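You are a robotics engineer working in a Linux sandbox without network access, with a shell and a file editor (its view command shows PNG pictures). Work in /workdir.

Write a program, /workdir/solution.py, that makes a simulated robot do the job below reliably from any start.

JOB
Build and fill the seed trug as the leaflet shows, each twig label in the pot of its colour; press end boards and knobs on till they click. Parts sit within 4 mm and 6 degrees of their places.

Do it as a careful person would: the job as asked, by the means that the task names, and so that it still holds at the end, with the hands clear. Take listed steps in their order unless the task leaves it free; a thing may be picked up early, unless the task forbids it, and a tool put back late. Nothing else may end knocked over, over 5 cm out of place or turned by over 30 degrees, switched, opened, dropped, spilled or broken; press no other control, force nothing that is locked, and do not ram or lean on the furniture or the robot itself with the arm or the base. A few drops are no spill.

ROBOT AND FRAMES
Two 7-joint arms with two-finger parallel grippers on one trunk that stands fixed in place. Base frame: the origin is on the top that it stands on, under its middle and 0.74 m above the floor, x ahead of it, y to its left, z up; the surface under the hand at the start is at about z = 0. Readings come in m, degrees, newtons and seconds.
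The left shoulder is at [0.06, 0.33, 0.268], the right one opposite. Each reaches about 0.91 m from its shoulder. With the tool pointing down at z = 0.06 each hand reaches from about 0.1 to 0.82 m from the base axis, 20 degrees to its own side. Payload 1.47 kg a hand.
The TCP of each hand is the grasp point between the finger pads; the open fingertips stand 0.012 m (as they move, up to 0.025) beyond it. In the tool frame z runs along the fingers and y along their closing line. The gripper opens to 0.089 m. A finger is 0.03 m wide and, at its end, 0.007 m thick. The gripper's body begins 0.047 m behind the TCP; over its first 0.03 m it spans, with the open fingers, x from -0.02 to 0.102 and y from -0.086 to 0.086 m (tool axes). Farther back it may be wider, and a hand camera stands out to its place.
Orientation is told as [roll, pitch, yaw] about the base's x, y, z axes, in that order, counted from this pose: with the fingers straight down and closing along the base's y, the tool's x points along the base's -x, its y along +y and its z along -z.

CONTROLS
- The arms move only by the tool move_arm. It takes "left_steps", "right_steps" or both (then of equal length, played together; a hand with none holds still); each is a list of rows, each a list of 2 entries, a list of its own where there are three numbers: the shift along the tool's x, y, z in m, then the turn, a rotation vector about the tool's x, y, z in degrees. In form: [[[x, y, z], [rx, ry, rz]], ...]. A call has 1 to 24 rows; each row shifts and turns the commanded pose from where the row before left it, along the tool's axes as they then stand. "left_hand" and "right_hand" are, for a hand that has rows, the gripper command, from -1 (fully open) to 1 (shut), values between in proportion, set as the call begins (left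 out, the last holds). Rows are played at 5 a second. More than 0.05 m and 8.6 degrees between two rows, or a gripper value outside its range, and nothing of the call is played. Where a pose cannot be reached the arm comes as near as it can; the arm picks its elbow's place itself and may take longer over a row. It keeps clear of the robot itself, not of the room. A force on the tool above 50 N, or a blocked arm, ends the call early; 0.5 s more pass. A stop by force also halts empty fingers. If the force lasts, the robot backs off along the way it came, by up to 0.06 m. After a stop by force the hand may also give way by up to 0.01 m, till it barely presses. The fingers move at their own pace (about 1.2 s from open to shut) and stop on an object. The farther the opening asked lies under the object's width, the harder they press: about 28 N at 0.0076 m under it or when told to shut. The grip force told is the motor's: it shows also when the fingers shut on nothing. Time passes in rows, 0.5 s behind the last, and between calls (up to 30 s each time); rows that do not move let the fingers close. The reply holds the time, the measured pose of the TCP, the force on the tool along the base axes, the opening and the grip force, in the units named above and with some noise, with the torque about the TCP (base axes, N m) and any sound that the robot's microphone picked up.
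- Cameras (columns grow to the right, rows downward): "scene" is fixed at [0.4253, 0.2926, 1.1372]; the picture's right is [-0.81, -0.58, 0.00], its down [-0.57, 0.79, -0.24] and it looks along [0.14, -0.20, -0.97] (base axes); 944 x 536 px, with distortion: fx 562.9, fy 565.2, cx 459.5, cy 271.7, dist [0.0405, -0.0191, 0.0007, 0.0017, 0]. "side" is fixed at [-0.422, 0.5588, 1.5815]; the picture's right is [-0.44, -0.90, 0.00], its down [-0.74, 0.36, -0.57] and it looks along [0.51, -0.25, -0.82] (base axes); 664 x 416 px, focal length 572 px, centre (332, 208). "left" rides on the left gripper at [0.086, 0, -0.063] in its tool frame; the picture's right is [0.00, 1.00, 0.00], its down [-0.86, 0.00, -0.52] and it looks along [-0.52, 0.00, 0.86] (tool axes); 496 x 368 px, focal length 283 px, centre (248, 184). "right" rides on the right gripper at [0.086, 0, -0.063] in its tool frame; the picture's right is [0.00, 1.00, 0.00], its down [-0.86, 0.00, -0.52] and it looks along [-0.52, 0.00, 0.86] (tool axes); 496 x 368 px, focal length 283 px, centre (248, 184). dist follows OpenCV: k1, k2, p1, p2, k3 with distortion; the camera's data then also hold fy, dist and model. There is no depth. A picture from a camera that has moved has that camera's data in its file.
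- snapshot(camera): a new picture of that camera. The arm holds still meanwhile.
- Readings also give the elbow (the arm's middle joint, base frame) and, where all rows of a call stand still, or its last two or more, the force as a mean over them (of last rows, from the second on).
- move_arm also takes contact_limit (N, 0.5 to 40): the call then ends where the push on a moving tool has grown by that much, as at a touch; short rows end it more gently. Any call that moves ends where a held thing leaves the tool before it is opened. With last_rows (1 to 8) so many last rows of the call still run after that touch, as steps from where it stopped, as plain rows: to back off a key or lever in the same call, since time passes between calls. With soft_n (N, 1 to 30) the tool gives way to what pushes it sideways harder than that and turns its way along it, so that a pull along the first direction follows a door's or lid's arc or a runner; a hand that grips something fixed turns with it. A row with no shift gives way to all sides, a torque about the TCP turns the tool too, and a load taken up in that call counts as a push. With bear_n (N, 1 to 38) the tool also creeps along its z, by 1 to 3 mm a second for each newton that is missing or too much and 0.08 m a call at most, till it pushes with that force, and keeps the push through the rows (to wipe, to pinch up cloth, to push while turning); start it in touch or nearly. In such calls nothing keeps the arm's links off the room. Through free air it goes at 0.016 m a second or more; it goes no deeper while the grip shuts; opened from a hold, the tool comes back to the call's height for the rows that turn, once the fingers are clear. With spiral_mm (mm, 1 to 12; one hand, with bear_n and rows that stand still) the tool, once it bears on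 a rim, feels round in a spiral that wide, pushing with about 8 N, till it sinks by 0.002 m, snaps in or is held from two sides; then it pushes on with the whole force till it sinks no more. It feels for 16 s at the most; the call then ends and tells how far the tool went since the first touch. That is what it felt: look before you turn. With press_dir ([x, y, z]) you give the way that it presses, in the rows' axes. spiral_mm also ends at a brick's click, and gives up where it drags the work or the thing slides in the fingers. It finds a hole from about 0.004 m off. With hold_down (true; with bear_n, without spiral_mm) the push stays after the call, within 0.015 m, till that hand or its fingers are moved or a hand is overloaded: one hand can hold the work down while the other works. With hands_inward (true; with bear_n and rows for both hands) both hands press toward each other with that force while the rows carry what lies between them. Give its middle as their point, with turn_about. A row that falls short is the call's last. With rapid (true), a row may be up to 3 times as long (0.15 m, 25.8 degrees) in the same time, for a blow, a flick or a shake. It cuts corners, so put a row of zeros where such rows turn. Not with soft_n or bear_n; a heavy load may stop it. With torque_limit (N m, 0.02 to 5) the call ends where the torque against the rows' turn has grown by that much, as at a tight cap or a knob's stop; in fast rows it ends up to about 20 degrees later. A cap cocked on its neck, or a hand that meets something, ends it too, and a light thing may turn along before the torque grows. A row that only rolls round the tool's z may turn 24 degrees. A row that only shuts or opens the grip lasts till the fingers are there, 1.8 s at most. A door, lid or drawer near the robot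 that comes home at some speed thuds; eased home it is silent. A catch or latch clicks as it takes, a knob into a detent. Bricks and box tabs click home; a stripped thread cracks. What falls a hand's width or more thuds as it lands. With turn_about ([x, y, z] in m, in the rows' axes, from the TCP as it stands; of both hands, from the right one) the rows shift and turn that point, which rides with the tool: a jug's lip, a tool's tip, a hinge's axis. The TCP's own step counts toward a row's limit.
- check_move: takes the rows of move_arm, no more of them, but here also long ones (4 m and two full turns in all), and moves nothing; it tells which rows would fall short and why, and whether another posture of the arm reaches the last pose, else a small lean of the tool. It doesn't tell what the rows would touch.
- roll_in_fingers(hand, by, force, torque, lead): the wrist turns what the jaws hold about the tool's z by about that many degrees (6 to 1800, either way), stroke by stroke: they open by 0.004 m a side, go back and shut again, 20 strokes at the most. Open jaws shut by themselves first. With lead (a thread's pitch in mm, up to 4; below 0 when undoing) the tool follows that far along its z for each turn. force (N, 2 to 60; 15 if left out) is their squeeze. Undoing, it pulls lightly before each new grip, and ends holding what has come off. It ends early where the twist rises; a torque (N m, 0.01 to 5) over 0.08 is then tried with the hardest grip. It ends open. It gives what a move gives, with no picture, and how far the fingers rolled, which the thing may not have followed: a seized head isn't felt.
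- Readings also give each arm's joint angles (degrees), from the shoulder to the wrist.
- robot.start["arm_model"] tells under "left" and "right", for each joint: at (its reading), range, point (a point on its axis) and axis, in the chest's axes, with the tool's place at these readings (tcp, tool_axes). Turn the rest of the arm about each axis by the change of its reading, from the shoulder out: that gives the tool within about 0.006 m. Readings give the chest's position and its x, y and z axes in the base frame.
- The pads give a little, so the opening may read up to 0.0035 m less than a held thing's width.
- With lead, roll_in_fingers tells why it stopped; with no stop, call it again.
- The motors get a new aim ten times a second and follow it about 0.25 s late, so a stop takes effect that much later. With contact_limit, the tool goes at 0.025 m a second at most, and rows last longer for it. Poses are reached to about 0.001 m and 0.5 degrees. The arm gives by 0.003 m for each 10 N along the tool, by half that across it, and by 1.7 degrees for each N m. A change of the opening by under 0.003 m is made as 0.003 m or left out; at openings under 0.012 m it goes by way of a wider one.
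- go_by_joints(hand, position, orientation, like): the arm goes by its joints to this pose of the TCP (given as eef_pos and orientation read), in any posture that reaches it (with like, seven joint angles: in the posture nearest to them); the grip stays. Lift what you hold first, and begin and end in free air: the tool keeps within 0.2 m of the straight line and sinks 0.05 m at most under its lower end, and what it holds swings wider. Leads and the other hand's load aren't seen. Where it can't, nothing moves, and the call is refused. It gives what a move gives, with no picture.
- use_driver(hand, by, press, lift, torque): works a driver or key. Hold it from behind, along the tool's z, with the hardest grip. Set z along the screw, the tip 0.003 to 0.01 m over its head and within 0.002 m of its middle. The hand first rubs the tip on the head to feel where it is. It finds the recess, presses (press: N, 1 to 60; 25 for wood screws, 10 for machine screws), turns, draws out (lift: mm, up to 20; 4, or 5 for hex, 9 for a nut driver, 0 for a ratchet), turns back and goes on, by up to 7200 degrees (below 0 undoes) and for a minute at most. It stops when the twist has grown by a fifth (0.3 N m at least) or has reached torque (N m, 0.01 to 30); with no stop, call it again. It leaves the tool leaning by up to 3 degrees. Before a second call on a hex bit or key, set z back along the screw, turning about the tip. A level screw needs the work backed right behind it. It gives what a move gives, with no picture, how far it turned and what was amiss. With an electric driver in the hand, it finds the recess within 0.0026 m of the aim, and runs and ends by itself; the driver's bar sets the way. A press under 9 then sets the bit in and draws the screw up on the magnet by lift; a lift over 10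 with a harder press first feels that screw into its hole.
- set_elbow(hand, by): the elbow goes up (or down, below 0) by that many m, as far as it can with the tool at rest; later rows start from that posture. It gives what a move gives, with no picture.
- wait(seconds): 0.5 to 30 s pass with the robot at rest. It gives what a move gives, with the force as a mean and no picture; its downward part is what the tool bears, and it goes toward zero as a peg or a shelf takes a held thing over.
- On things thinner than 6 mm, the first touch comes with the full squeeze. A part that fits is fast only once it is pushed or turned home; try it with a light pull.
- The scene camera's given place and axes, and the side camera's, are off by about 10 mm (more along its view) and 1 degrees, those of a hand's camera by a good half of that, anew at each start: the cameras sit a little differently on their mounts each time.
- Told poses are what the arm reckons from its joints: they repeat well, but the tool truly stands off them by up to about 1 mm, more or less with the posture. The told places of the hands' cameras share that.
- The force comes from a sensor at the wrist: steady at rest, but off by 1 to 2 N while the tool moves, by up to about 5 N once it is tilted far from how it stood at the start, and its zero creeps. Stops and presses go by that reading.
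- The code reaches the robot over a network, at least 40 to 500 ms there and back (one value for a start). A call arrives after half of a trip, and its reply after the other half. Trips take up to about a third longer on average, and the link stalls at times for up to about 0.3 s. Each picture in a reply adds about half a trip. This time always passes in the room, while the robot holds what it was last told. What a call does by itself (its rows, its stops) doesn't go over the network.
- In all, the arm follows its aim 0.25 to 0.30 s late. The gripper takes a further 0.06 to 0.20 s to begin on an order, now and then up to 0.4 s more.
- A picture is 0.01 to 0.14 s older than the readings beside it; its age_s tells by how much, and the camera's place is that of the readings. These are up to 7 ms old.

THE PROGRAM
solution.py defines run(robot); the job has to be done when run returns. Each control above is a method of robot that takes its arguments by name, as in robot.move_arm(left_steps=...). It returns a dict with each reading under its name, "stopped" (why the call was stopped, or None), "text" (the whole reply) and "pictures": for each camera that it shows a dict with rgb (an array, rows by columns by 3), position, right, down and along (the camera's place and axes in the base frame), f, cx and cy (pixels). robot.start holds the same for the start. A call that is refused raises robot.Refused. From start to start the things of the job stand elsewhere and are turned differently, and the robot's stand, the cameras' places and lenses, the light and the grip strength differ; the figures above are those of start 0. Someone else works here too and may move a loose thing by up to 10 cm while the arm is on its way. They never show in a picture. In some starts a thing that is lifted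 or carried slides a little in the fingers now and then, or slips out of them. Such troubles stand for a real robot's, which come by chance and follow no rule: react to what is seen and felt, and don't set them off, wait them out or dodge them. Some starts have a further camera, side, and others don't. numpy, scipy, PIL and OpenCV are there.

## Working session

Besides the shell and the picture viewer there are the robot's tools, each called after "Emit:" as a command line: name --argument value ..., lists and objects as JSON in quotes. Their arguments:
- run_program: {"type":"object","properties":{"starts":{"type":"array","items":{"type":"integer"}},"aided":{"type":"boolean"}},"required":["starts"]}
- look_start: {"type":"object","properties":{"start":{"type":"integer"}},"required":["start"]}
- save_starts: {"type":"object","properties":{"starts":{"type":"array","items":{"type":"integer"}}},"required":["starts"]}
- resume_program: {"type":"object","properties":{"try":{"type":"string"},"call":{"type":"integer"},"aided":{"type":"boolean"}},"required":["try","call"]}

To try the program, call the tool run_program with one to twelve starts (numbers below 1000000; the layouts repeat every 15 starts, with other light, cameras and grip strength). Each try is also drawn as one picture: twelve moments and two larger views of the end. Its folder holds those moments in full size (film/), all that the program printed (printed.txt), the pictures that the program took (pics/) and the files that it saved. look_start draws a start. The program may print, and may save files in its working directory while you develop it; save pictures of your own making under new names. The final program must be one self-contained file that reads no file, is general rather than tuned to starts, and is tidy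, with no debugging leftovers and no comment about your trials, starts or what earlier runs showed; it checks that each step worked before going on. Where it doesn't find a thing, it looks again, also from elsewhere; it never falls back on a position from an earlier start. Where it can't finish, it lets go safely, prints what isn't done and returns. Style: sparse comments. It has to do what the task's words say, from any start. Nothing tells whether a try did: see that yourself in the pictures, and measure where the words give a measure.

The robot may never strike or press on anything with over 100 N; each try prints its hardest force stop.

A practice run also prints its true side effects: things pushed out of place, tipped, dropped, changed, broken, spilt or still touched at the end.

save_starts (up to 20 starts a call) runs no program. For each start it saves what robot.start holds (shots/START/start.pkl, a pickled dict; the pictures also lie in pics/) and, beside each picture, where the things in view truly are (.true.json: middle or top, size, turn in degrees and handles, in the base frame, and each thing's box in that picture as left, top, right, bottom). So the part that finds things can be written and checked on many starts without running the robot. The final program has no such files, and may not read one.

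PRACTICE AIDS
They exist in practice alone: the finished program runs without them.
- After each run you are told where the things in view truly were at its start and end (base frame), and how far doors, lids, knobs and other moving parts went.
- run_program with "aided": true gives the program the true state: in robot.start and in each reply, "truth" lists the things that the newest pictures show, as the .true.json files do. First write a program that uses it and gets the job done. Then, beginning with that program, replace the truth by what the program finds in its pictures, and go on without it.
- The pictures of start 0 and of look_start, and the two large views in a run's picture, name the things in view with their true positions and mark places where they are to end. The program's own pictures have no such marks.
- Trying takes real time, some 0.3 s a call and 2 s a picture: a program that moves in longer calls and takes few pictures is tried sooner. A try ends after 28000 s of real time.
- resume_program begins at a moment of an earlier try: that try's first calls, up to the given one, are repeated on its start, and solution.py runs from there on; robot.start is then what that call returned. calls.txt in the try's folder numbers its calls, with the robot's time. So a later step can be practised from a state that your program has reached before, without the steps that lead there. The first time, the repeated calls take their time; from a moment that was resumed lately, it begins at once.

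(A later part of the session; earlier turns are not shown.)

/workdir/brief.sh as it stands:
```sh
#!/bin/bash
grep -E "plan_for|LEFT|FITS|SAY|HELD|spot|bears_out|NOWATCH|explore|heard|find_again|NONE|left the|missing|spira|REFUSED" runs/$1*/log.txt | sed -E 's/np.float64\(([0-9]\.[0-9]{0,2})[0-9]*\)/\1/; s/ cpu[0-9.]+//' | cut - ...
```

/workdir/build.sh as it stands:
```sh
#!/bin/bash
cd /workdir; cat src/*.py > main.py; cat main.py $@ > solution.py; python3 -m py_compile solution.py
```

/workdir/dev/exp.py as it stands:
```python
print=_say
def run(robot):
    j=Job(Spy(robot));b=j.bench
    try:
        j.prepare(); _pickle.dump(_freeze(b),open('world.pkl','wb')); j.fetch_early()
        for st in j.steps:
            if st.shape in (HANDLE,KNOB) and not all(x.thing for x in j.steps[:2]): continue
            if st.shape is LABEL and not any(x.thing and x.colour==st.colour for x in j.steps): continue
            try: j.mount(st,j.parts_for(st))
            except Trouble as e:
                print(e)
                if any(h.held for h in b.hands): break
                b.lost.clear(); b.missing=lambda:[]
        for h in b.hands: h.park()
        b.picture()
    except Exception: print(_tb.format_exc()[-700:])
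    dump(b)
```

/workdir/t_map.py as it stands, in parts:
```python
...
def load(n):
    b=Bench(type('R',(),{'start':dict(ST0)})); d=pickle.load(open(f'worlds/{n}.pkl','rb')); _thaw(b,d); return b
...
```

```bash
cd /workdir && ./build.sh dev/00_log.py dev/exp.py && cat t_rt.py t_map.py | head -80
```

```text
from t_sim import *
import collections
class Stop(Exception): pass
def diag(s,goal):
    start=s.joints; tool,ob,other=s.tool_boxes(),s.bench.obstacles(s.held),s.other.body(); ends=s.arm.tool([start,goal])
    q=np.array([start,goal]); w=sys.stdout.write
    w(f'{s.name} held {s.held} other parked {s.other.is_parked()} from {start.round()} {pz(ends[0])} to {goal.round()} {pz(ends[1])}\n')
    w(f' ends room {(1e3*room(tool,ends,ob)).round()} arm {(1e3*s.arm_room(q,ob)).round()} robot {(1e3*s.robot_room(q,tool,other)).round()}\n')
    for nm,e in (('up',start),('down',goal)):
        for u in s.lifted(e)[1:]:
            P=s.between(e,u); T=s.arm.tool(P)
            w(f'  {nm} {pz(T[-1])} room {(1e3*room(tool,T,ob)).round()[:9]} arm {(1e3*s.arm_room(P,ob)).min().round()} rob {(1e3*s.robot_room(P,tool,other)).round()[:9]}\n')
_go=Hand.go
def go(s,j,*a,**k):
    try: _go(s,j,*a,**k)
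    except Barred:
        if any(f.name=='go_to_look' for f in lab._tb.extract_stack()): raise
        diag(s,j); raise Stop
Hand.go=go
try: simulate(int(sys.argv[1]))
except Stop: pass
from lab import *
from layouts import truth
def load(n):
    b=Bench(type('R',(),{'start':dict(ST0)})); d=pickle.load(open(f'worlds/{n}.pkl','rb')); _thaw(b,d); return b
COL={'red':(255,0,0),'yellow':(230,200,0),'blue':(0,0,255),'purple':(160,0,200),'white':(200,200,200),'green':(0,160,0)}
def plan_view(b,S=380,extra=()):
    W,H=int(.96*S),int(1.15*S); im=np.full((H,W,3),255,np.uint8)
    P=lambda p:np.stack([(.48-p[...,1])*S,(1.02-p[...,0])*S],-1).astype(np.int32)
    def dr(bx,c):
        for k in bx.corners(): cv2.polylines(im,[cv2.convexHull(P(k))],True,c,1)
    dr(MAST+b.hands[0].arm.column+b.hands[1].arm.column,(120,120,120))
    for t in b.things: dr(t.boxes(),COL.get(t.colour,{KNOB:(255,0,100),END:(0,100,60),LEAFLET:(180,180,180),FLOOR:(0,0,0)}.get(t.shape,(160,100,30))))
    for bx,c in extra: dr(bx,c)
    return im
if __name__=='__main__':
    ims=[]
    for n in range(15):
        b=load(n); im=plan_view(b,330); cv2.putText(im,str(n),(4,16),0,.6,(0,0,0),2); ims.append(im)
        fl=[t for t in truth(n) if t['name']=='trug floor']; L=b.all_of(LEAFLET)[0]
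        print(n,fl and fl[0]['yaw'],pz(b.all_of(FLOOR)[0].pose),pz(L.pose))
    cv2.imwrite('v/a.png',np.vstack([np.hstack(ims[i:i+5]) for i in (0,5,10)])[...,::-1])
```

Emit:
run_program --starts '[30,31,33,34]' --aided true

```text
start 30: the program ran to its end; ended at 1170 s after 649 calls; force stops 0; side effects: none; picture: runs/020_start30/film.png
truly, at the start (base frame, m): trug floor middle [0.509, 0.02, 0.016], turned 0.0 degrees; side slat middle [0.189, -0.046, 0.029], turned 174.0 degrees; side slat middle [0.183, -0.098, 0.029], turned 174.0 degrees; pot plate middle [0.772, -0.035, 0.012], turned 177.0 degrees; red thumb pot middle [0.835, 0.201, 0.023], turned 154.0 degrees; red twig label middle [0.207, 0.035, 0.049], turned 173.0 degrees; yellow thumb pot middle [0.1, 0.133, 0.023], turned -73.0 degrees; yellow twig label middle [0.088, 0.05, 0.049], turned 173.0 degrees; blue thumb pot middle [0.229, -0.213, 0.023], turned -89.0 degrees; blue twig label middle [0.286, 0.025, 0.049], turned 173.0 degrees; purple thumb pot middle [0.216, 0.153, 0.023], turned 89.0 degrees; purple twig label middle [0.128, 0.045, 0.049], turned 173.0 degrees; white thumb pot middle [0.503, 0.222, 0.023], turned 51.0 degrees; white twig label middle [0.167, 0.04, 0.049], turned 173.0 degrees; green thumb pot middle [0.62, 0.287, 0.023], turned 168.0 degrees; green twig label middle [0.247, 0.03, 0.049], turned 173.0 degrees
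truly, at the end (base frame, m): trug floor middle [0.51, 0.019, 0.016], turned 0.0 degrees; side slat middle [0.51, 0.089, 0.033], turned -180.0 degrees; side slat middle [0.511, -0.051, 0.033], turned -180.0 degrees; pot plate middle [0.511, 0.018, 0.035], turned -180.0 degrees; red thumb pot middle [0.577, -0.016, 0.037], turned 136.0 degrees; red twig label middle [0.576, -0.016, 0.07], turned 152.0 degrees; yellow thumb pot middle [0.512, -0.016, 0.037], turned -85.0 degrees; yellow twig label middle [0.512, -0.017, 0.07], turned 94.0 degrees; blue thumb pot middle [0.445, -0.017, 0.037], turned -93.0 degrees; blue twig label middle [0.445, -0.016, 0.07], turned 167.0 degrees; purple thumb pot middle [0.576, 0.055, 0.037], turned 51.0 degrees; purple twig label middle [0.576, 0.055, 0.07], turned 140.0 degrees; white thumb pot middle [0.51, 0.053, 0.037], turned 43.0 degrees; white twig label middle [0.51, 0.053, 0.07], turned 100.0 degrees; green thumb pot middle [0.444, 0.053, 0.037], turned 67.0 degrees; green twig label middle [0.444, 0.053, 0.07], turned -178.0 degrees
253 yellow pot: the yellow pot is no longer over its place
257 yellow pot: the yellow pot is no longer over its place
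649 real 675 s cpu 139 s

start 31: the program ran to its end; ended at 975 s after 562 calls; force stops 0; side effects: tg knob0 is still touched; picture: runs/020_start31/film.png
truly, at the start (base frame, m): trug floor middle [0.496, 0.037, 0.016], turned 174.0 degrees; side slat middle [0.193, -0.119, 0.029], turned 171.0 degrees; side slat middle [0.185, -0.17, 0.029], turned 171.0 degrees; pot plate middle [0.755, -0.022, 0.012], turned 180.0 degrees; red thumb pot middle [0.859, 0.095, 0.023], turned -100.0 degrees; red twig label middle [0.247, -0.037, 0.049], turned -180.0 degrees; yellow thumb pot middle [0.459, 0.231, 0.023], turned -129.0 degrees; yellow twig label middle [0.127, -0.038, 0.049], turned -180.0 degrees; blue thumb pot middle [0.276, 0.287, 0.023], turned -94.0 degrees; blue twig label middle [0.327, -0.037, 0.049], turned -180.0 degrees; purple thumb pot middle [0.252, 0.16, 0.023], turned 23.0 degrees; purple twig label middle [0.167, -0.038, 0.049], turned -180.0 degrees; white thumb pot middle [0.668, 0.266, 0.023], turned -144.0 degrees; white twig label middle [0.207, -0.038, 0.049], turned -180.0 degrees; green thumb pot middle [0.717, 0.145, 0.023], turned 153.0 degrees; green twig label middle [0.287, -0.037, 0.049], turned -180.0 degrees
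truly, at the end (base frame, m): trug floor middle [0.498, 0.038, 0.016], turned 175.0 degrees; side slat middle [0.505, 0.108, 0.033], turned 175.0 degrees; side slat middle [0.491, -0.032, 0.033], turned 175.0 degrees; pot plate middle [0.499, 0.038, 0.035], turned 175.0 degrees; red thumb pot middle [0.561, -0.004, 0.037], turned -121.0 degrees; red twig label middle [0.561, -0.004, 0.07], turned -150.0 degrees; yellow thumb pot middle [0.495, 0.003, 0.037], turned 120.0 degrees; yellow twig label middle [0.495, 0.002, 0.07], turned -108.0 degrees; blue thumb pot middle [0.429, 0.008, 0.037], turned -64.0 degrees; blue twig label middle [0.43, 0.008, 0.07], turned -170.0 degrees; purple thumb pot middle [0.567, 0.066, 0.037], turned -17.0 degrees; purple twig label middle [0.567, 0.066, 0.07], turned -93.0 degrees; white thumb pot middle [0.502, 0.072, 0.037], turned -142.0 degrees; white twig label middle [0.502, 0.071, 0.07], turned -109.0 degrees; green thumb pot middle [0.437, 0.078, 0.037], turned 72.0 degrees; green twig label middle [0.437, 0.078, 0.07], turned -149.0 degrees
542 knob: the knob is no longer over its place
542 knob: the knob cannot be put in as it is held
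545 knob: no place to put the knob down
545 knob: the knob cannot be put in as it is held
546 knob: no place to put the knob down
546 knob: the knob cannot be put in as it is held
547 knob: no place to put the knob down
547 knob: the knob cannot be put in as it is held
548 knob: no place to put the knob down
548 knob: the knob cannot be put in as it is held
549 knob: no place to put the knob down
549 knob: the knob cannot be put in as it is held
550 knob: no place to put the knob down
550 knob: the knob cannot be put in as it is held
551 knob: no place to put the knob down
551 knob: the knob cannot be put in as it is held
552 knob: no place to put the knob down
552 knob: the knob cannot be put in as it is held
553 knob: no place to put the knob down
553 knob: the knob cannot be put in as it is held
554 knob: no place to put the knob down
554 knob: the knob cannot be put in as it is held
555 knob: no place to put the knob down
555 knob: the knob cannot be put in as it is held
556 knob: no place to put the knob down
556 knob: the knob cannot be put in as it is held
557 knob: no place to put the knob down
557 knob: the knob cannot be put in as it is held
558 knob: no place to put the knob down
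558 gave up on the knob
562 real 586 s cpu 131 s

start 33: the program ran to its end; ended at 1855 s after 906 calls; force stops 0; side effects: none; picture: runs/020_start33/film.png
truly, at the start (base frame, m): trug floor middle [0.456, 0.104, 0.016], turned -88.0 degrees; side slat middle [0.192, -0.037, 0.029], turned 179.0 degrees; side slat middle [0.191, -0.089, 0.029], turned 179.0 degrees; pot plate middle [0.737, 0.013, 0.012], turned -165.0 degrees; red thumb pot middle [0.867, 0.168, 0.023], turned -97.0 degrees; red twig label middle [0.196, 0.066, 0.049], turned -179.0 degrees; yellow thumb pot middle [0.236, 0.156, 0.023], turned 157.0 degrees; yellow twig label middle [0.076, 0.064, 0.049], turned -179.0 degrees; blue thumb pot middle [0.13, -0.196, 0.023], turned 86.0 degrees; blue twig label middle [0.276, 0.067, 0.049], turned -179.0 degrees; purple thumb pot middle [0.221, 0.276, 0.023], turned 23.0 degrees; purple twig label middle [0.116, 0.065, 0.049], turned -179.0 degrees; white thumb pot middle [0.737, 0.19, 0.023], turned -103.0 degrees; white twig label middle [0.156, 0.066, 0.049], turned -179.0 degrees; green thumb pot middle [0.602, 0.192, 0.023], turned -141.0 degrees; green twig label middle [0.236, 0.067, 0.049], turned -179.0 degrees
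truly, at the end (base frame, m): trug floor middle [0.459, 0.105, 0.016], turned -89.0 degrees; side slat middle [0.529, 0.107, 0.033], turned -89.0 degrees; side slat middle [0.389, 0.103, 0.033], turned -89.0 degrees; pot plate middle [0.459, 0.105, 0.035], turned -89.0 degrees; red thumb pot middle [0.493, 0.172, 0.037], turned -31.0 degrees; red twig label middle [0.493, 0.172, 0.07], turned -149.0 degrees; yellow thumb pot middle [0.493, 0.106, 0.037], turned 133.0 degrees; yellow twig label middle [0.494, 0.106, 0.07], turned 92.0 degrees; blue thumb pot middle [0.495, 0.04, 0.037], turned 153.0 degrees; blue twig label middle [0.495, 0.04, 0.07], turned 170.0 degrees; purple thumb pot middle [0.424, 0.171, 0.037], turned -19.0 degrees; purple twig label middle [0.423, 0.171, 0.07], turned 172.0 degrees; white thumb pot middle [0.425, 0.104, 0.037], turned -58.0 degrees; white twig label middle [0.425, 0.105, 0.07], turned -173.0 degrees; green thumb pot middle [0.427, 0.039, 0.037], turned -34.0 degrees; green twig label middle [0.425, 0.039, 0.07], turned 169.0 degrees
124 end board: the end board did not click
132 end board: the end board did not click
140 end board: the end board did not click
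148 end board: the end board did not click
156 end board: the end board did not click
164 end board: the end board did not click
172 end board: the end board did not click
180 end board: the end board did not click
188 end board: the end board did not click
196 end board: the end board did not click
204 end board: the end board did not click
212 end board: the end board did not click
220 end board: the end board did not click
228 end board: the end board did not click
228 gave up on the end board
433 blue pot: the blue pot slipped out of the left hand
514 blue pot: the blue pot is no longer over its place
515 blue pot: the blue pot cannot be put in as it is held
818 handle: the handle is no longer over its place
906 real 914 s cpu 185 s

start 34: the program ran to its end; ended at 1197 s after 616 calls; force stops 0; side effects: none; picture: runs/020_start34/film.png
truly, at the start (base frame, m): trug floor middle [0.475, 0.033, 0.016], turned -179.0 degrees; side slat middle [0.199, -0.074, 0.029], turned -167.0 degrees; side slat middle [0.21, -0.124, 0.029], turned -167.0 degrees; pot plate middle [0.743, -0.071, 0.012], turned 168.0 degrees; red thumb pot middle [0.843, -0.239, 0.023], turned -87.0 degrees; red twig label middle [0.222, 0.035, 0.049], turned 166.0 degrees; yellow thumb pot middle [0.434, 0.292, 0.023], turned 154.0 degrees; yellow twig label middle [0.106, 0.064, 0.049], turned 166.0 degrees; blue thumb pot middle [0.136, 0.195, 0.023], turned 119.0 degrees; blue twig label middle [0.3, 0.015, 0.049], turned 166.0 degrees; purple thumb pot middle [0.337, 0.213, 0.023], turned 96.0 degrees; purple twig label middle [0.145, 0.054, 0.049], turned 166.0 degrees; white thumb pot middle [0.602, 0.193, 0.023], turned 179.0 degrees; white twig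 label middle [0.184, 0.044, 0.049], turned 166.0 degrees; green thumb pot middle [0.729, 0.149, 0.023], turned 135.0 degrees; green twig label middle [0.261, 0.025, 0.049], turned 166.0 degrees
truly, at the end (base frame, m): trug floor middle [0.478, 0.033, 0.016], turned -179.0 degrees; side slat middle [0.477, 0.103, 0.033], turned -179.0 degrees; side slat middle [0.478, -0.038, 0.033], turned -179.0 degrees; pot plate middle [0.478, 0.033, 0.035], turned -179.0 degrees; red thumb pot middle [0.544, -0.001, 0.037], turned -93.0 degrees; red twig label middle [0.545, -0.001, 0.07], turned 157.0 degrees; yellow thumb pot middle [0.478, -0.002, 0.037], turned 148.0 degrees; yellow twig label middle [0.478, -0.002, 0.07], turned 117.0 degrees; blue thumb pot middle [0.412, -0.003, 0.037], turned -170.0 degrees; blue twig label middle [0.413, -0.002, 0.07], turned 161.0 degrees; purple thumb pot middle [0.544, 0.069, 0.037], turned 54.0 degrees; purple twig label middle [0.545, 0.069, 0.07], turned -180.0 degrees; white thumb pot middle [0.478, 0.069, 0.037], turned 156.0 degrees; white twig label middle [0.478, 0.069, 0.07], turned 161.0 degrees; green thumb pot middle [0.413, 0.066, 0.037], turned 165.0 degrees; green twig label middle [0.412, 0.067, 0.07], turned -179.0 degrees
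616 real 650 s cpu 138 s
```

View /workdir/runs/020_start30/film.png

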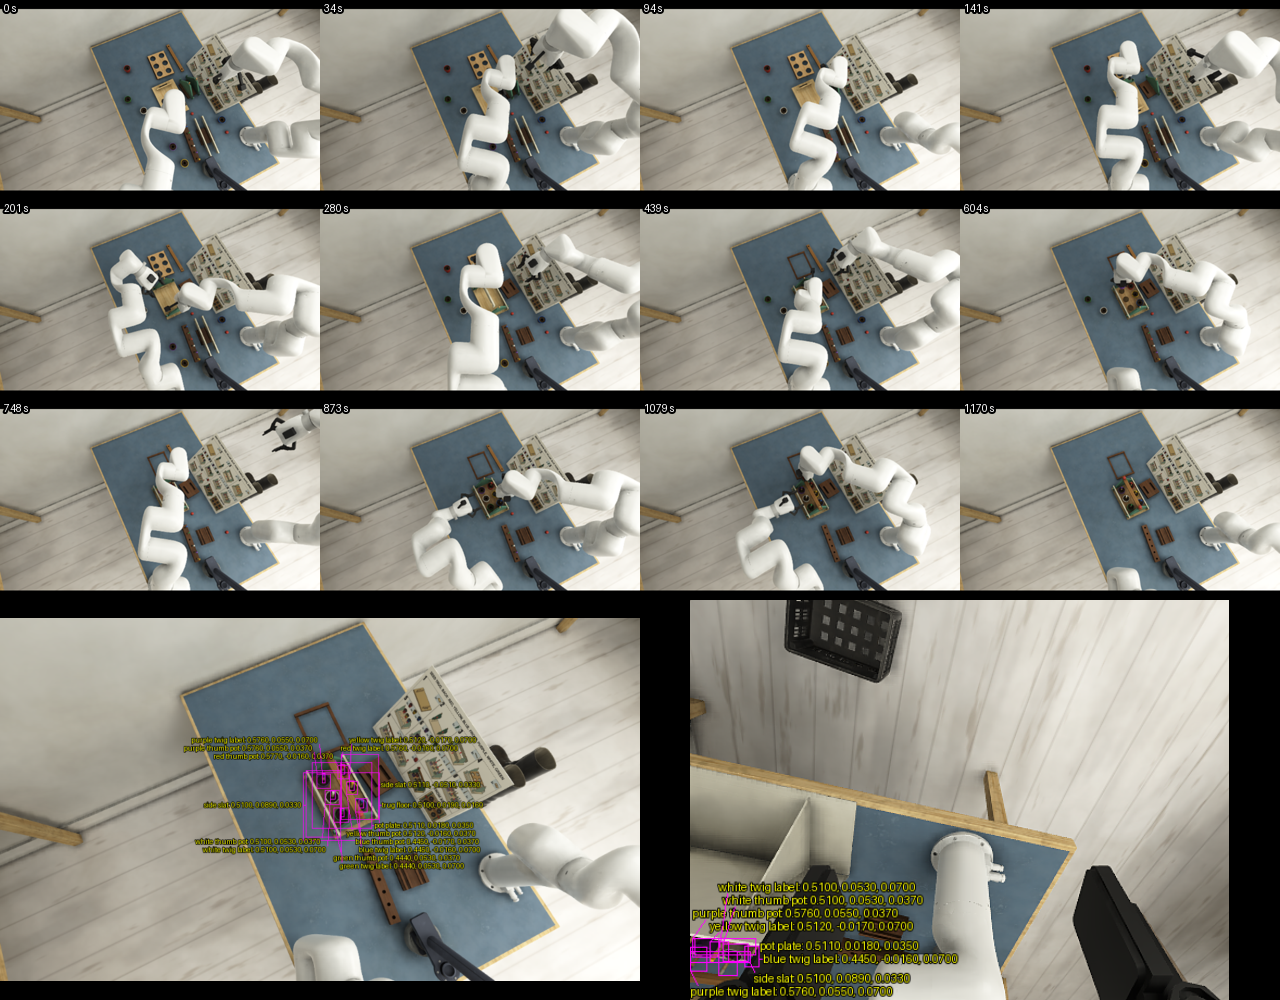

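```bash
cd /workdir; ls runs/020_start30 runs/020_start30/film | head -40; ./brief.sh 020_start30 190
```

```text
runs/020_start30:
calls.txt
film
film.png
log.txt
pics
printed.txt
snaps.pkl
solution.py
world.pkl

runs/020_start30/film:
00_0s.png
01_34s.png
02_94s.png
03_141s.png
04_201s.png
05_280s.png
06_439s.png
07_604s.png
08_748s.png
09_873s.png
10_1079s.png
11_1170s.png
 26 plan_for end board left tilt 0 cost 1.1 (516.4 -108.9 17.8 y5.7 l0.1) 
 39 HELD end board slide [-0.8 0.1 -0.4 | 0.1 0.4 -0.1] sup [[0.94, 32.0]]
 47 HELD end board slide [-0.5 -0.1 -0.8 | -0.0 -0.1 0.0] sup [[0.99, 80.0], [0.91, 32.0]] carrier [0.2 -0.5 -0.0 | 0.0 -0.0 -0.1] [[1.0, 46.0], [1.0, 102.0]]
 50 HELD end board slide [-0.2 -0.1 -1.1 | -0.0 -0.2 -0.0] sup [[1.0, 78.0], [0.84, 32.0]] carrier [0.1 0.0 0.0 | -0.0 -0.0 -0.0] [[1.0, 22.0], [1.0, 73.0]]
 51 insert LEFT [0.0 0.2 -1.7 | -0.1 -0.1 -0.0]
 54   . move l 6 bear_=23 t126 [616.2, 19.5, 127.1] F [-7.4, 4.4, 22.0] w10.0 q [30, 38, -2, 80, 1, 62, 118]  heard: snap
 58 FITS end board True [0.3 -0.0 0.1 | -0.1 0.1 -0.1]
 58 plan_for end board right tilt 0 cost 0.5 (521.5 -163.8 18.0 y5.8 l0.1) 
 71 HELD end board slide [1.8 0.1 -1.8 | 0.1 -0.5 -0.0] sup [[0.91, 34.0]]
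 79 HELD end board slide [0.7 0.1 -0.9 | 0.0 0.1 0.1] sup [[0.91, 80.0], [0.88, 32.0]] carrier [-0.2 0.4 0.0 | 0.0 -0.0 0.0] [[0.98, 55.0], [0.98, 103.0]]
 82 HELD end board slide [0.2 0.1 -0.8 | 0.1 0.1 0.1] sup [[0.9, 83.0], [0.81, 32.0]] carrier [0.2 -0.2 0.0 | 0.0 0.0 0.0] [[0.9, 41.0], [1.0, 71.0]]
 84 insert LEFT [0.7 0.7 -1.3 | 0.2 -0.3 -0.1]
 91 FITS end board True [-0.1 0.2 1.5 | -0.2 0.2 -0.2]
 98   . move r 6 bear_=30 t206 [410.9, 21.4, 172.7] F [-1.6, -8.5, 30.4] w0.0 q [41, 8, 4, 118, -1, 54, -43]  heard: snap
 99 plan_for slat left tilt 0 cost 1.3 (183.2 -98.5 12.1 y173.9 l0.0) 
113 HELD slat slide [0.3 0.2 -0.6 | -0.0 -0.1 -0.0] sup [[1.0, 23.0]]
120 HELD slat slide [1.2 0.4 4.3 | 0.1 -0.1 0.0] sup [[0.94, 89.0], [0.96, 24.0]] carrier [-0.2 -0.4 -0.0 | -0.0 0.0 -0.1] [[0.96, 119.0], [1.0, 60.0]]
123 HELD slat slide [1.3 0.4 4.4 | 0.0 -0.0 0.0] sup [[0.82, 89.0], [0.92, 24.0]] carrier [-0.0 -0.1 -0.1 | -0.1 0.0 0.0] [[0.84, 163.0], [0.98, 47.0]]
126 insert LEFT [0.4 0.4 -0.6 | 0.2 0.0 0.0]
130 FITS slat True [-0.4 -0.5 0.7 | -1.1 -0.0 0.1]
130 plan_for slat left tilt 0 cost 1.3 (188.8 -46.8 12.2 y173.9 l0.0) 
140 HELD slat slide [-0.5 0.2 -0.1 | -0.0 -0.3 -0.0] sup [[1.0, 25.0]]
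145 find_again green pot False (619.8 287.0 -0.0 y9.9 l0.0)
145 HELD slat slide [-0.4 0.3 0.7 | 0.0 -0.1 -0.1] sup [[0.96, 82.0], [0.85, 26.0]] carrier [-0.1 0.1 -0.0 | 0.0 0.0 -0.0] [[0.94, 110.0], [0.56, 54.0]]
148 HELD slat slide [-1.2 0.1 0.7 | 0.1 0.0 0.0] sup [[1.0, 71.0], [0.96, 25.0]] carrier [0.1 -0.1 0.1 | 0.0 -0.0 0.2] [[0.95, 105.0], [0.65, 55.0]]
154   . move l 6 bear_=9 spira=3 t316 [509.4, 89.2, 60.0] F [2.6, -2.0, 6.1] w8.0 q [27, 21, 1, 120, 0, 39, 28]  the left tool went since the first touch: [-0.0025, -0.0008, -0.0013]
158 HELD slat slide [-1.2 0.3 3.3 | 0.1 -0.1 -0.0] sup [[0.99, 73.0], [1.0, 26.0]] carrier [0.8 0.9 0.0 | -0.0 0.0 0.5] [[0.9, 105.0], [0.72, 57.0]]
161 insert LEFT [0.2 -0.1 -0.8 | -0.4 0.1 -0.0]
165 FITS slat True [-0.9 -0.8 0.8 | -1.9 -0.1 0.1]
165 plan_for pot plate right tilt 15 cost 1.5 (770.8 -36.2 9.0 y176.9 l0.1) 
175 HELD pot plate slide [-0.1 0.1 0.8 | 0.1 0.2 0.1] sup [[1.0, 102.0]]
184 HELD pot plate slide [0.2 0.7 0.7 | 0.5 0.3 0.2] sup [[0.88, 109.0], [0.98, 103.0]] carrier [-0.6 0.3 0.1 | -0.0 -0.0 0.1] [[0.85, 211.0], [0.76, 90.0]]
187 HELD pot plate slide [0.4 0.3 1.0 | 0.3 0.1 0.0] sup [[0.91, 120.0], [0.97, 104.0]] carrier [-0.2 0.0 0.1 | -0.0 -0.0 -0.0] [[0.86, 211.0], [0.78, 85.0]]
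192 HELD pot plate slide [0.1 0.3 0.6 | 0.2 0.1 0.1] sup [[0.93, 166.0], [1.0, 103.0]] carrier [-0.0 -0.1 0.2 | -0.1 0.0 -0.0] [[0.97, 138.0], [0.0, 28.0]]
193 insert LEFT [0.6 0.3 0.3 | -0.1 0.1 0.0]
197 FITS pot plate True [-0.8 0.7 -0.5 | 0.0 -0.1 0.0]
197 plan_for red pot left tilt 20 cost 3.9 (834.2 201.0 -0.0 y-1.3 l0.0) 
206 HELD red pot slide [0.4 0.2 -0.0 | 0.0 0.7 0.0] sup [[0.79, 34.0]]
217 HELD red pot slide [-0.0 0.1 -0.6 | 0.0 0.6 0.0] sup [[0.97, 32.0], [0.82, 34.0]] carrier [0.2 -0.8 -0.0 | 0.1 0.0 -0.0] [[0.88, 421.0], [0.87, 210.0]]
220 HELD red pot slide [0.1 0.3 -0.3 | -0.0 0.5 -0.0] sup [[0.97, 38.0], [0.82, 34.0]] carrier [-0.2 0.2 -0.0 | 0.0 0.0 -0.1] [[0.9, 356.0], [0.87, 135.0]]
222 insert LEFT [0.7 -0.1 -0.4 | -0.1 0.1 -0.0]
226 FITS red pot True [-0.5 -0.4 1.0 | -0.1 0.6 0.0]
226 plan_for yellow pot right tilt 0 cost 1.4 (99.2 133.0 0.1 y0.8 l0.0) 
229 explore 5
239 HELD yellow pot slide [-1.1 0.1 -0.3 | -0.0 0.3 -0.0] sup [[0.84, 45.0]]
239 explore 8
247 find_again slat rack True (186.0 -73.5 0.2 y179.5 l0.0)
247 find_again knob False (144.3 -212.3 0.2 y0.5 l0.0)
247 HELD yellow pot slide [-1.8 0.2 -0.9 | -0.1 0.2 -0.0] sup [[1.0, 38.0], [0.89, 45.0]] carrier [-0.7 0.7 0.0 | -0.0 -0.0 0.1] [[0.9, 460.0], [0.86, 250.0]]
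250 find_again slat rack False (185.9 -72.7 0.2 y173.8 l0.0)
250 HELD yellow pot slide [-0.5 0.4 -3.0 | -0.1 0.9 0.0] sup [[0.62, 37.0], [0.38, 45.0]] carrier [-0.2 0.1 -0.0 | -0.0 -0.0 0.0] [[0.89, 428.0], [0.85, 220.0]]
253 find_again slat rack True (186.8 -73.2 0.2 y179.8 l0.0)
253 HELD yellow pot slide [6.2 0.2 11.0 | -0.0 -23.2 0.0] sup [[0.42, 43.0], [0.56, 18.0]] carrier [0.4 -0.1 0.0 | -0.0 -0.0 0.0] [[0.88, 425.0], [0.87, 216.0]]
253 SAY yellow pot: the yellow pot is no longer over its place
257 find_again slat rack True (179.8 -75.5 0.2 y-105.7 l0.0)
257 find_again knob False (144.3 -212.3 0.2 y0.5 l0.0)
257 HELD yellow pot slide [3.5 0.2 3.9 | -0.0 -8.0 -0.0] sup [[0.88, 32.0], [0.66, 44.0]] carrier [-0.1 -0.2 0.0 | 0.0 0.0 -0.1] [[0.89, 461.0], [0.87, 335.0]]
257 SAY yellow pot: the yellow pot is no longer over its place
260 find_again knob False (144.3 -212.3 0.2 y0.5 l0.0)
260 HELD yellow pot slide [0.7 0.2 3.8 | -0.0 -4.0 -0.0] sup [[0.92, 39.0], [0.75, 44.0]] carrier [-0.0 -0.0 0.0 | 0.0 -0.0 -0.0] [[0.9, 458.0], [0.85, 301.0]]
263 find_again slat rack True (185.9 -73.2 0.2 y-179.3 l0.0)
263 find_again knob False (144.3 -212.3 0.2 y0.5 l0.0)
263 HELD yellow pot slide [-1.6 0.2 3.8 | 0.0 0.9 -0.0] sup [[0.87, 39.0], [0.89, 46.0]] carrier [-0.1 0.1 -0.0 | -0.0 -0.0 -0.0] [[0.89, 436.0], [0.88, 227.0]]
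266 find_again knob False (144.3 -212.3 0.2 y0.5 l0.0)
266 HELD yellow pot slide [-2.0 0.1 3.6 | 0.0 0.9 -0.0] sup [[0.78, 40.0], [0.89, 45.0]] carrier [0.0 0.0 0.0 | 0.0 0.0 0.0] [[0.89, 430.0], [0.9, 224.0]]
267 insert LEFT [0.8 1.0 -1.0 | -0.1 0.2 0.0]
271 FITS yellow pot True [-1.6 0.2 0.1 | -1.1 2.4 0.0]
271 plan_for blue pot left tilt 0 cost 3.1 (228.9 -214.4 0.1 y0.5 l0.0) 
278 find_again slat rack True (185.6 -77.5 0.2 y173.8 l0.0)
284 HELD blue pot slide [0.1 -0.3 -0.4 | -0.1 0.9 0.0] sup [[0.84, 50.0]]
292 HELD blue pot slide [0.1 -0.1 -0.3 | -0.0 0.9 0.0] sup [[0.77, 31.0], [0.7, 47.0]] carrier [0.5 -0.6 -0.0 | 0.1 0.0 0.0] [[0.79, 359.0], [0.8, 235.0]]
295 HELD blue pot slide [0.2 -0.0 0.1 | -0.0 2.5 0.0] sup [[0.83, 35.0], [0.89, 18.0]] carrier [0.2 -0.1 -0.1 | -0.0 0.0 0.0] [[0.8, 340.0], [0.8, 180.0]]
297 insert LEFT [-0.6 -0.1 -0.3 | 0.0 0.1 -0.0]
301 FITS blue pot True [-0.4 0.5 0.3 | 0.2 0.3 -0.0]
301 plan_for purple pot right tilt 0 cost 3.0 (216.1 153.1 0.1 y2.9 l0.0) 
307 find_again slat rack True (186.2 -68.0 0.2 y173.0 l0.0)
313 HELD purple pot slide [-1.9 0.0 1.9 | -0.1 1.7 0.0] sup [[0.87, 45.0]]
321 HELD purple pot slide [0.3 0.2 -0.2 | -0.1 0.6 0.0] sup [[0.94, 31.0], [0.89, 45.0]] carrier [-0.2 0.4 0.0 | -0.1 0.0 0.1] [[0.83, 381.0], [0.75, 333.0]]
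324 HELD purple pot slide [0.2 0.2 -0.2 | -0.0 0.4 0.0] sup [[1.0, 34.0], [0.91, 11.0]] carrier [-0.2 -0.1 0.1 | -0.1 0.0 0.0] [[0.83, 330.0], [0.79, 250.0]]
325 insert LEFT [-0.7 -0.1 -0.1 | -0.0 -0.2 0.0]
329 FITS purple pot True [1.2 0.7 0.5 | 1.3 -0.8 0.0]
329 plan_for white pot left tilt 0 cost 1.2 (503.5 221.4 0.6 y-2.7 l0.0) 
338 HELD white pot slide [-2.4 0.1 2.2 | -0.0 1.8 0.0] sup [[0.87, 47.0]]
349 HELD white pot slide [-0.8 -0.0 0.9 | -0.0 0.6 0.0] sup [[1.0, 31.0], [0.87, 46.0]] carrier [0.1 -0.3 -0.0 | 0.0 -0.0 -0.2] [[0.8, 399.0], [0.87, 353.0]]
352 HELD white pot slide [-0.4 -0.1 0.6 | 0.0 0.5 0.0] sup [[0.88, 33.0], [0.8, 46.0]] carrier [0.0 0.0 -0.0 | 0.0 -0.0 0.1] [[0.8, 385.0], [0.82, 302.0]]
354 insert LEFT [-0.6 1.0 -0.9 | 0.2 -0.3 -0.0]
358 FITS white pot True [0.0 0.6 0.7 | -0.2 1.1 -0.0]
358 plan_for green pot left tilt 0 cost 2.9 (621.6 285.9 -0.0 y10.1 l0.0) 
368 HELD green pot slide [-2.1 0.1 1.2 | 0.0 2.3 -0.0] sup [[0.8, 45.0]]
373 HELD green pot slide [-0.6 0.1 0.0 | -0.1 1.9 0.0] sup [[0.97, 32.0], [0.82, 45.0]] carrier [-0.6 -0.2 -0.0 | 0.0 0.0 0.1] [[0.8, 368.0], [0.73, 229.0]]
376 HELD green pot slide [-1.2 0.0 0.8 | -0.0 2.6 0.0] sup [[0.85, 33.0], [0.89, 45.0]] carrier [-0.3 0.2 -0.0 | -0.0 -0.0 -0.0] [[0.77, 333.0], [0.75, 177.0]]
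378 insert LEFT [0.3 0.1 0.1 | 0.1 -0.0 -0.0]
382 FITS green pot True [-0.4 0.9 0.1 | 0.9 0.9 0.0]
382 plan_for red label left tilt 0 cost 0.3 (206.8 33.8 4.9 y173.0 l0.1) 
392 HELD red label slide [0.8 0.1 -0.6 | -0.0 -1.0 0.0] sup [[0.83, 36.0]]
403 HELD red label slide [2.2 0.1 -1.8 | 0.0 -1.1 0.0] sup [[1.0, 40.0], [0.81, 36.0]] carrier [0.5 -0.3 -0.0 | 0.0 -0.0 -0.1] [[0.77, 374.0], [0.84, 376.0]]
406 HELD red label slide [2.3 0.2 -1.8 | -0.0 -1.5 0.0] sup [[0.92, 39.0], [0.83, 36.0]] carrier [-0.1 0.1 -0.0 | 0.0 -0.0 -0.0] [[0.76, 369.0], [0.85, 344.0]]
408 insert LEFT [-0.1 0.2 -1.2 | -0.2 0.3 -0.0]
412 FITS red label True [-0.6 0.7 -0.8 | 0.0 0.1 0.0]
412 plan_for yellow label right tilt 0 cost 0.3 (87.9 48.6 5.1 y173.0 l0.1) 
425 HELD yellow label slide [-0.4 0.1 0.3 | -0.0 -1.4 -0.0] sup [[0.85, 34.0]]
433 HELD yellow label slide [3.1 0.1 -2.0 | -0.0 -2.0 -0.0] sup [[0.95, 40.0], [0.82, 34.0]] carrier [-0.5 0.7 0.0 | -0.0 0.0 0.1] [[0.76, 423.0], [0.73, 486.0]]
436 HELD yellow label slide [2.9 0.0 -1.7 | 0.1 -1.7 -0.0] sup [[1.0, 38.0], [0.79, 34.0]] carrier [-0.1 -0.1 0.0 | -0.0 -0.0 -0.0] [[0.75, 419.0], [0.76, 460.0]]
439 insert LEFT [-0.2 -0.8 -1.5 | 0.2 0.1 0.0]
443 FITS yellow label True [-3.7 -0.5 0.1 | 0.3 1.7 -0.0]
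443 plan_for blue label right tilt 0 cost 0.1 (286.7 24.9 5.0 y173.0 l0.1) 
454 HELD blue label slide [-0.2 0.1 0.1 | -0.0 -1.5 -0.0] sup [[0.76, 34.0]]
458 HELD blue label slide [2.7 0.5 -1.8 | -0.2 -2.0 -0.0] sup [[0.85, 40.0], [0.89, 35.0]] carrier [-0.4 -0.4 0.0 | -0.0 -0.0 -0.0] [[0.71, 456.0], [0.69, 337.0]]
461 HELD blue label slide [1.1 0.3 12.0 | -0.1 0.1 0.0] sup [[0.85, 40.0], [0.63, 41.0]] carrier [-0.2 0.1 0.0 | -0.0 -0.0 0.0] [[0.73, 454.0], [0.74, 327.0]]
464 HELD blue label slide [1.6 0.4 -1.4 | -0.1 -0.2 0.0] sup [[0.8, 40.0], [0.82, 34.0]] carrier [0.1 -0.0 0.0 | -0.0 -0.0 0.0] [[0.72, 456.0], [0.76, 323.0]]
467 HELD blue label slide [0.9 0.3 6.2 | -0.1 0.1 0.0] sup [[0.82, 44.0], [0.82, 38.0]] carrier [0.2 -0.1 -0.0 | -0.0 -0.0 -0.0] [[0.71, 454.0], [0.72, 328.0]]
470 insert LEFT [-0.2 -0.5 3.3 | -0.1 0.0 0.0]
474 FITS blue label True [-0.2 -0.1 -1.4 | 0.3 0.3 0.0]
474 plan_for purple label right tilt 0 cost 0.3 (127.8 44.3 5.1 y173.0 l0.1) 
484 HELD purple label slide [0.7 0.1 0.5 | -0.0 -1.5 -0.0] sup [[0.76, 34.0]]
490 HELD purple label slide [1.3 0.3 -0.4 | -0.1 -0.7 0.0] sup [[0.98, 41.0], [0.71, 34.0]] carrier [0.3 -0.0 0.0 | -0.0 0.0 0.0] [[0.72, 553.0], [0.83, 361.0]]
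493 HELD purple label slide [2.5 0.3 -1.2 | -0.1 -1.4 0.0] sup [[0.88, 40.0], [0.76, 34.0]] carrier [-0.1 0.1 0.0 | -0.0 0.0 -0.0] [[0.72, 535.0], [0.82, 330.0]]
496 insert LEFT [1.1 -0.7 -0.9 | -0.0 0.0 -0.0]
500 FITS purple label True [-0.5 -0.5 -0.1 | 0.1 -0.3 -0.0]
500 plan_for white label right tilt 0 cost 0.3 (167.5 39.6 5.1 y173.0 l0.1) 
509 HELD white label slide [0.3 0.1 0.4 | -0.1 -1.3 -0.0] sup [[0.91, 34.0]]
513 HELD white label slide [2.1 0.3 -1.1 | -0.1 -1.1 0.0] sup [[0.78, 40.0], [0.88, 34.0]] carrier [-0.1 -0.4 0.1 | -0.0 0.0 -0.1] [[0.76, 586.0], [0.77, 455.0]]
516 HELD white label slide [0.9 0.2 -0.8 | -0.0 0.2 0.0] sup [[0.92, 40.0], [0.74, 34.0]] carrier [-0.2 -0.0 0.1 | -0.0 -0.0 0.0] [[0.75, 575.0], [0.75, 457.0]]
519 insert LEFT [0.8 0.1 0.2 | -0.1 0.1 0.0]
523 FITS white label True [-1.2 0.6 -0.4 | 0.1 0.8 -0.0]
523 plan_for green label right tilt 0 cost 0.2 (246.8 29.7 5.0 y172.9 l0.1) 
533 HELD green label slide [0.6 0.1 0.4 | -0.1 -1.0 -0.0] sup [[0.79, 34.0]]
539 HELD green label slide [1.5 0.2 -0.1 | -0.1 0.5 0.0] sup [[0.83, 42.0], [0.75, 36.0]] carrier [-0.1 -0.3 0.0 | -0.0 0.0 -0.0] [[0.76, 513.0], [0.69, 360.0]]
542 HELD green label slide [2.7 0.2 -0.9 | -0.1 -0.9 -0.0] sup [[0.92, 40.0], [0.72, 36.0]] carrier [-0.2 0.1 0.0 | -0.0 -0.0 -0.0] [[0.77, 489.0], [0.65, 365.0]]
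545 HELD green label slide [4.2 0.3 -2.1 | -0.1 -1.9 0.0] sup [[0.9, 39.0], [0.72, 36.0]] carrier [0.0 -0.0 0.0 | -0.0 -0.0 0.0] [[0.76, 486.0], [0.64, 358.0]]
548 insert LEFT [0.3 0.0 -1.7 | 0.1 -0.2 0.0]
552 FITS green label True [-0.6 0.3 -0.2 | 0.3 0.2 0.0]
552 plan_for handle right tilt 10 cost 0.8 (777.5 -159.9 -0.0 y1.0 l0.0) 
562 HELD handle slide [0.3 0.1 0.4 | -0.0 -0.3 0.0] sup [[1.0, 31.0]]
567 HELD handle slide [-0.4 0.1 1.4 | 0.1 0.1 -0.1] sup [[0.92, 75.0], [1.0, 32.0]] carrier [0.3 -0.0 -0.1 | 0.0 -0.0 -0.0] [[0.75, 522.0], [0.69, 369.0]]
570 HELD handle slide [0.1 0.4 1.3 | 0.1 0.0 -0.0] sup [[0.96, 74.0], [0.97, 31.0]] carrier [-0.1 -0.2 -0.1 | -0.0 -0.0 0.0] [[0.74, 521.0], [0.73, 353.0]]
574 insert LEFT [0.1 0.1 0.2 | 0.4 0.0 0.0]
578 FITS handle True [-0.4 0.0 -0.3 | 0.5 -0.0 0.0]
578 plan_for knob right tilt 0 cost 1.8 (350.2 -67.3 0.1 y0.1 l0.0) 
588 HELD knob slide [-0.9 0.1 0.6 | -0.0 0.2 -0.0] sup [[0.89, 18.0]]
592 HELD knob slide [-0.1 -0.2 -1.1 | 0.0 0.0 -0.0] sup [[0.9, 10.0], [0.89, 18.0]] carrier [-0.2 0.8 -0.1 | 0.0 0.0 -0.0] [[0.81, 523.0], [0.81, 527.0]]
595 HELD knob slide [0.2 -0.1 -0.4 | 0.0 0.1 -0.0] sup [[0.94, 16.0], [0.83, 18.0]] carrier [0.0 0.2 -0.1 | 0.0 0.0 0.0] [[0.78, 523.0], [0.84, 420.0]]
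596 insert LEFT [-0.2 -0.4 -1.5 | -0.1 -0.3 0.0]
603 FITS knob True [1.1 0.1 1.0 | 1.7 -0.7 0.0]
608   . move r 6 bear_=16 t1094 [615.4, 18.7, 182.3] F [-4.1, -3.5, 14.2] w0.0 q [34, 40, -3, 68, 2, 72, 115]  heard: snap
609 plan_for knob left tilt 10 cost 3.6 (145.2 -211.6 0.2 y0.6 l0.0) 
613 explore 3
623 HELD knob slide [-0.3 -0.1 -0.2 | 0.0 0.5 0.0] sup [[0.67, 18.0]]
623 explore 4
632 HELD knob slide [-1.3 0.2 -0.2 | -0.0 1.2 -0.0] sup [[0.95, 21.0], [0.71, 17.0]] carrier [-0.4 -0.4 -0.1 | -0.0 -0.0 -0.1] [[0.83, 257.0], [0.83, 322.0]]
635 HELD knob slide [-1.6 0.3 -0.2 | -0.0 2.2 -0.0] sup [[0.95, 19.0], [0.76, 17.0]] carrier [-0.0 -0.2 -0.0 | -0.0 -0.0 0.0] [[0.88, 256.0], [0.8, 293.0]]
637 insert LEFT [0.1 -0.2 -2.1 | -0.1 -0.2 -0.0]
639   . move l 6 bear_=17 t1154 [405.1, 18.3, 165.4] F [-4.4, 7.0, 15.9] w19.6 q [48, -1, -4, 131, -5, 43, 27]  heard: snap
643 FITS knob True [0.5 0.0 -0.2 | 1.0 0.9 -0.0]
```

View /workdir/start0/pics/000_scene.png

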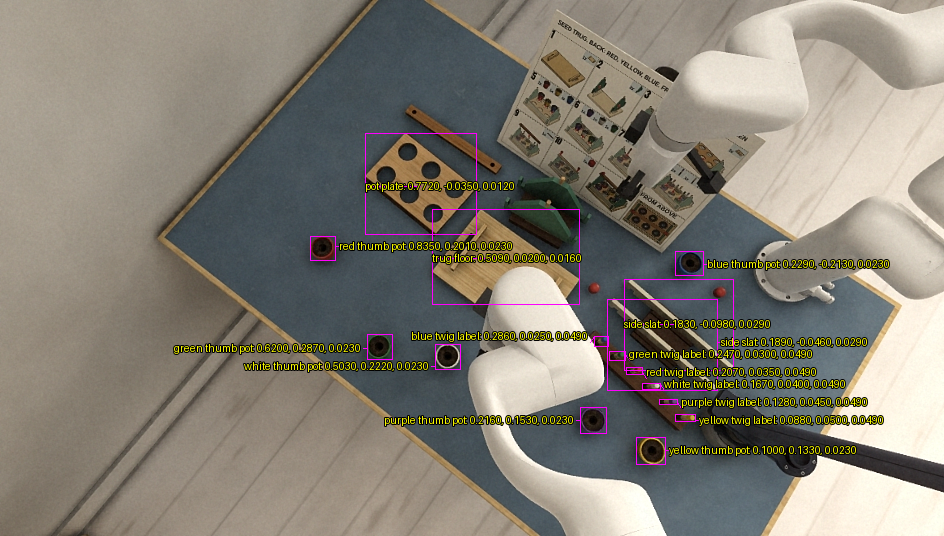

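```bash
cd /workdir && ls start0/pics shots/0/pics 2>/dev/null; python3 -c "
import json,glob
f=glob.glob('shots/0/pics/*scene*.true.json')[0]; d=json.load(open(f)); print(json.dumps(d)[:1500])"; ls v | head -50
```

```text
shots/0/pics:
000_left.json
000_left.png
000_left.true.json
000_right.json
000_right.png
000_right.true.json
000_scene.json
000_scene.png
000_scene.true.json
000_side.json
000_side.png
000_side.true.json

start0/pics:
000_left.json
000_left.png
000_right.json
000_right.png
000_scene.json
000_scene.png
000_side.json
000_side.png
{"time_s": 0.0, "things": [{"name": "trug floor", "centre": [0.509, 0.02, 0.016], "size": [0.25, 0.168, 0.032], "yaw": 0.0, "tilt": 0, "foot_top_z": [0.0, 0.032], "box": [432, 209, 579, 304]}, {"name": "side slat", "centre": [0.189, -0.046, 0.029], "size": [0.246, 0.008, 0.034], "yaw": 174.0, "tilt": 0, "foot_top_z": [0.012, 0.046], "box": [607, 299, 717, 390]}, {"name": "side slat", "centre": [0.183, -0.098, 0.029], "size": [0.246, 0.008, 0.034], "yaw": 174.0, "tilt": 0, "foot_top_z": [0.012, 0.046], "box": [624, 279, 733, 370]}, {"name": "pot plate", "centre": [0.772, -0.035, 0.012], "size": [0.198, 0.13, 0.006], "yaw": 177.0, "tilt": 0, "foot_top_z": [0.009, 0.015], "box": [365, 133, 476, 234]}, {"name": "red thumb pot", "centre": [0.835, 0.201, 0.023], "size": [0.047, 0.047, 0.046], "yaw": 154.0, "tilt": 0, "foot_top_z": [0.0, 0.047], "box": [310, 236, 335, 260]}, {"name": "red twig label", "centre": [0.207, 0.035, 0.049], "size": [0.009, 0.009, 0.088], "yaw": 173.0, "tilt": 0, "foot_top_z": [0.005, 0.093], "box": [626, 367, 642, 374]}, {"name": "yellow thumb pot", "centre": [0.1, 0.133, 0.023], "size": [0.047, 0.047, 0.046], "yaw": -73.0, "tilt": 0, "foot_top_z": [0.0, 0.047], "box": [636, 437, 665, 464]}, {"name": "yellow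 twig label", "centre": [0.088, 0.05, 0.049], "size": [0.009, 0.009, 0.088], "yaw": 173.0, "tilt": 0, "foot_top_z": [0.005, 0.093], "box": [675, 414, 695, 421]}, {"name": "blue thumb pot", "centre": [0.229, -0.213, 0.023], "size": [0.047, 0.047, 0.046],
a.png
b.png
c.png
cal005.pkl
d.png
m0.png
m1.png
m2.png
m3.png
parked.png
r0.txt
r10.txt
r11.txt
r14.txt
r2.txt
s1.txt
s2.txt
```

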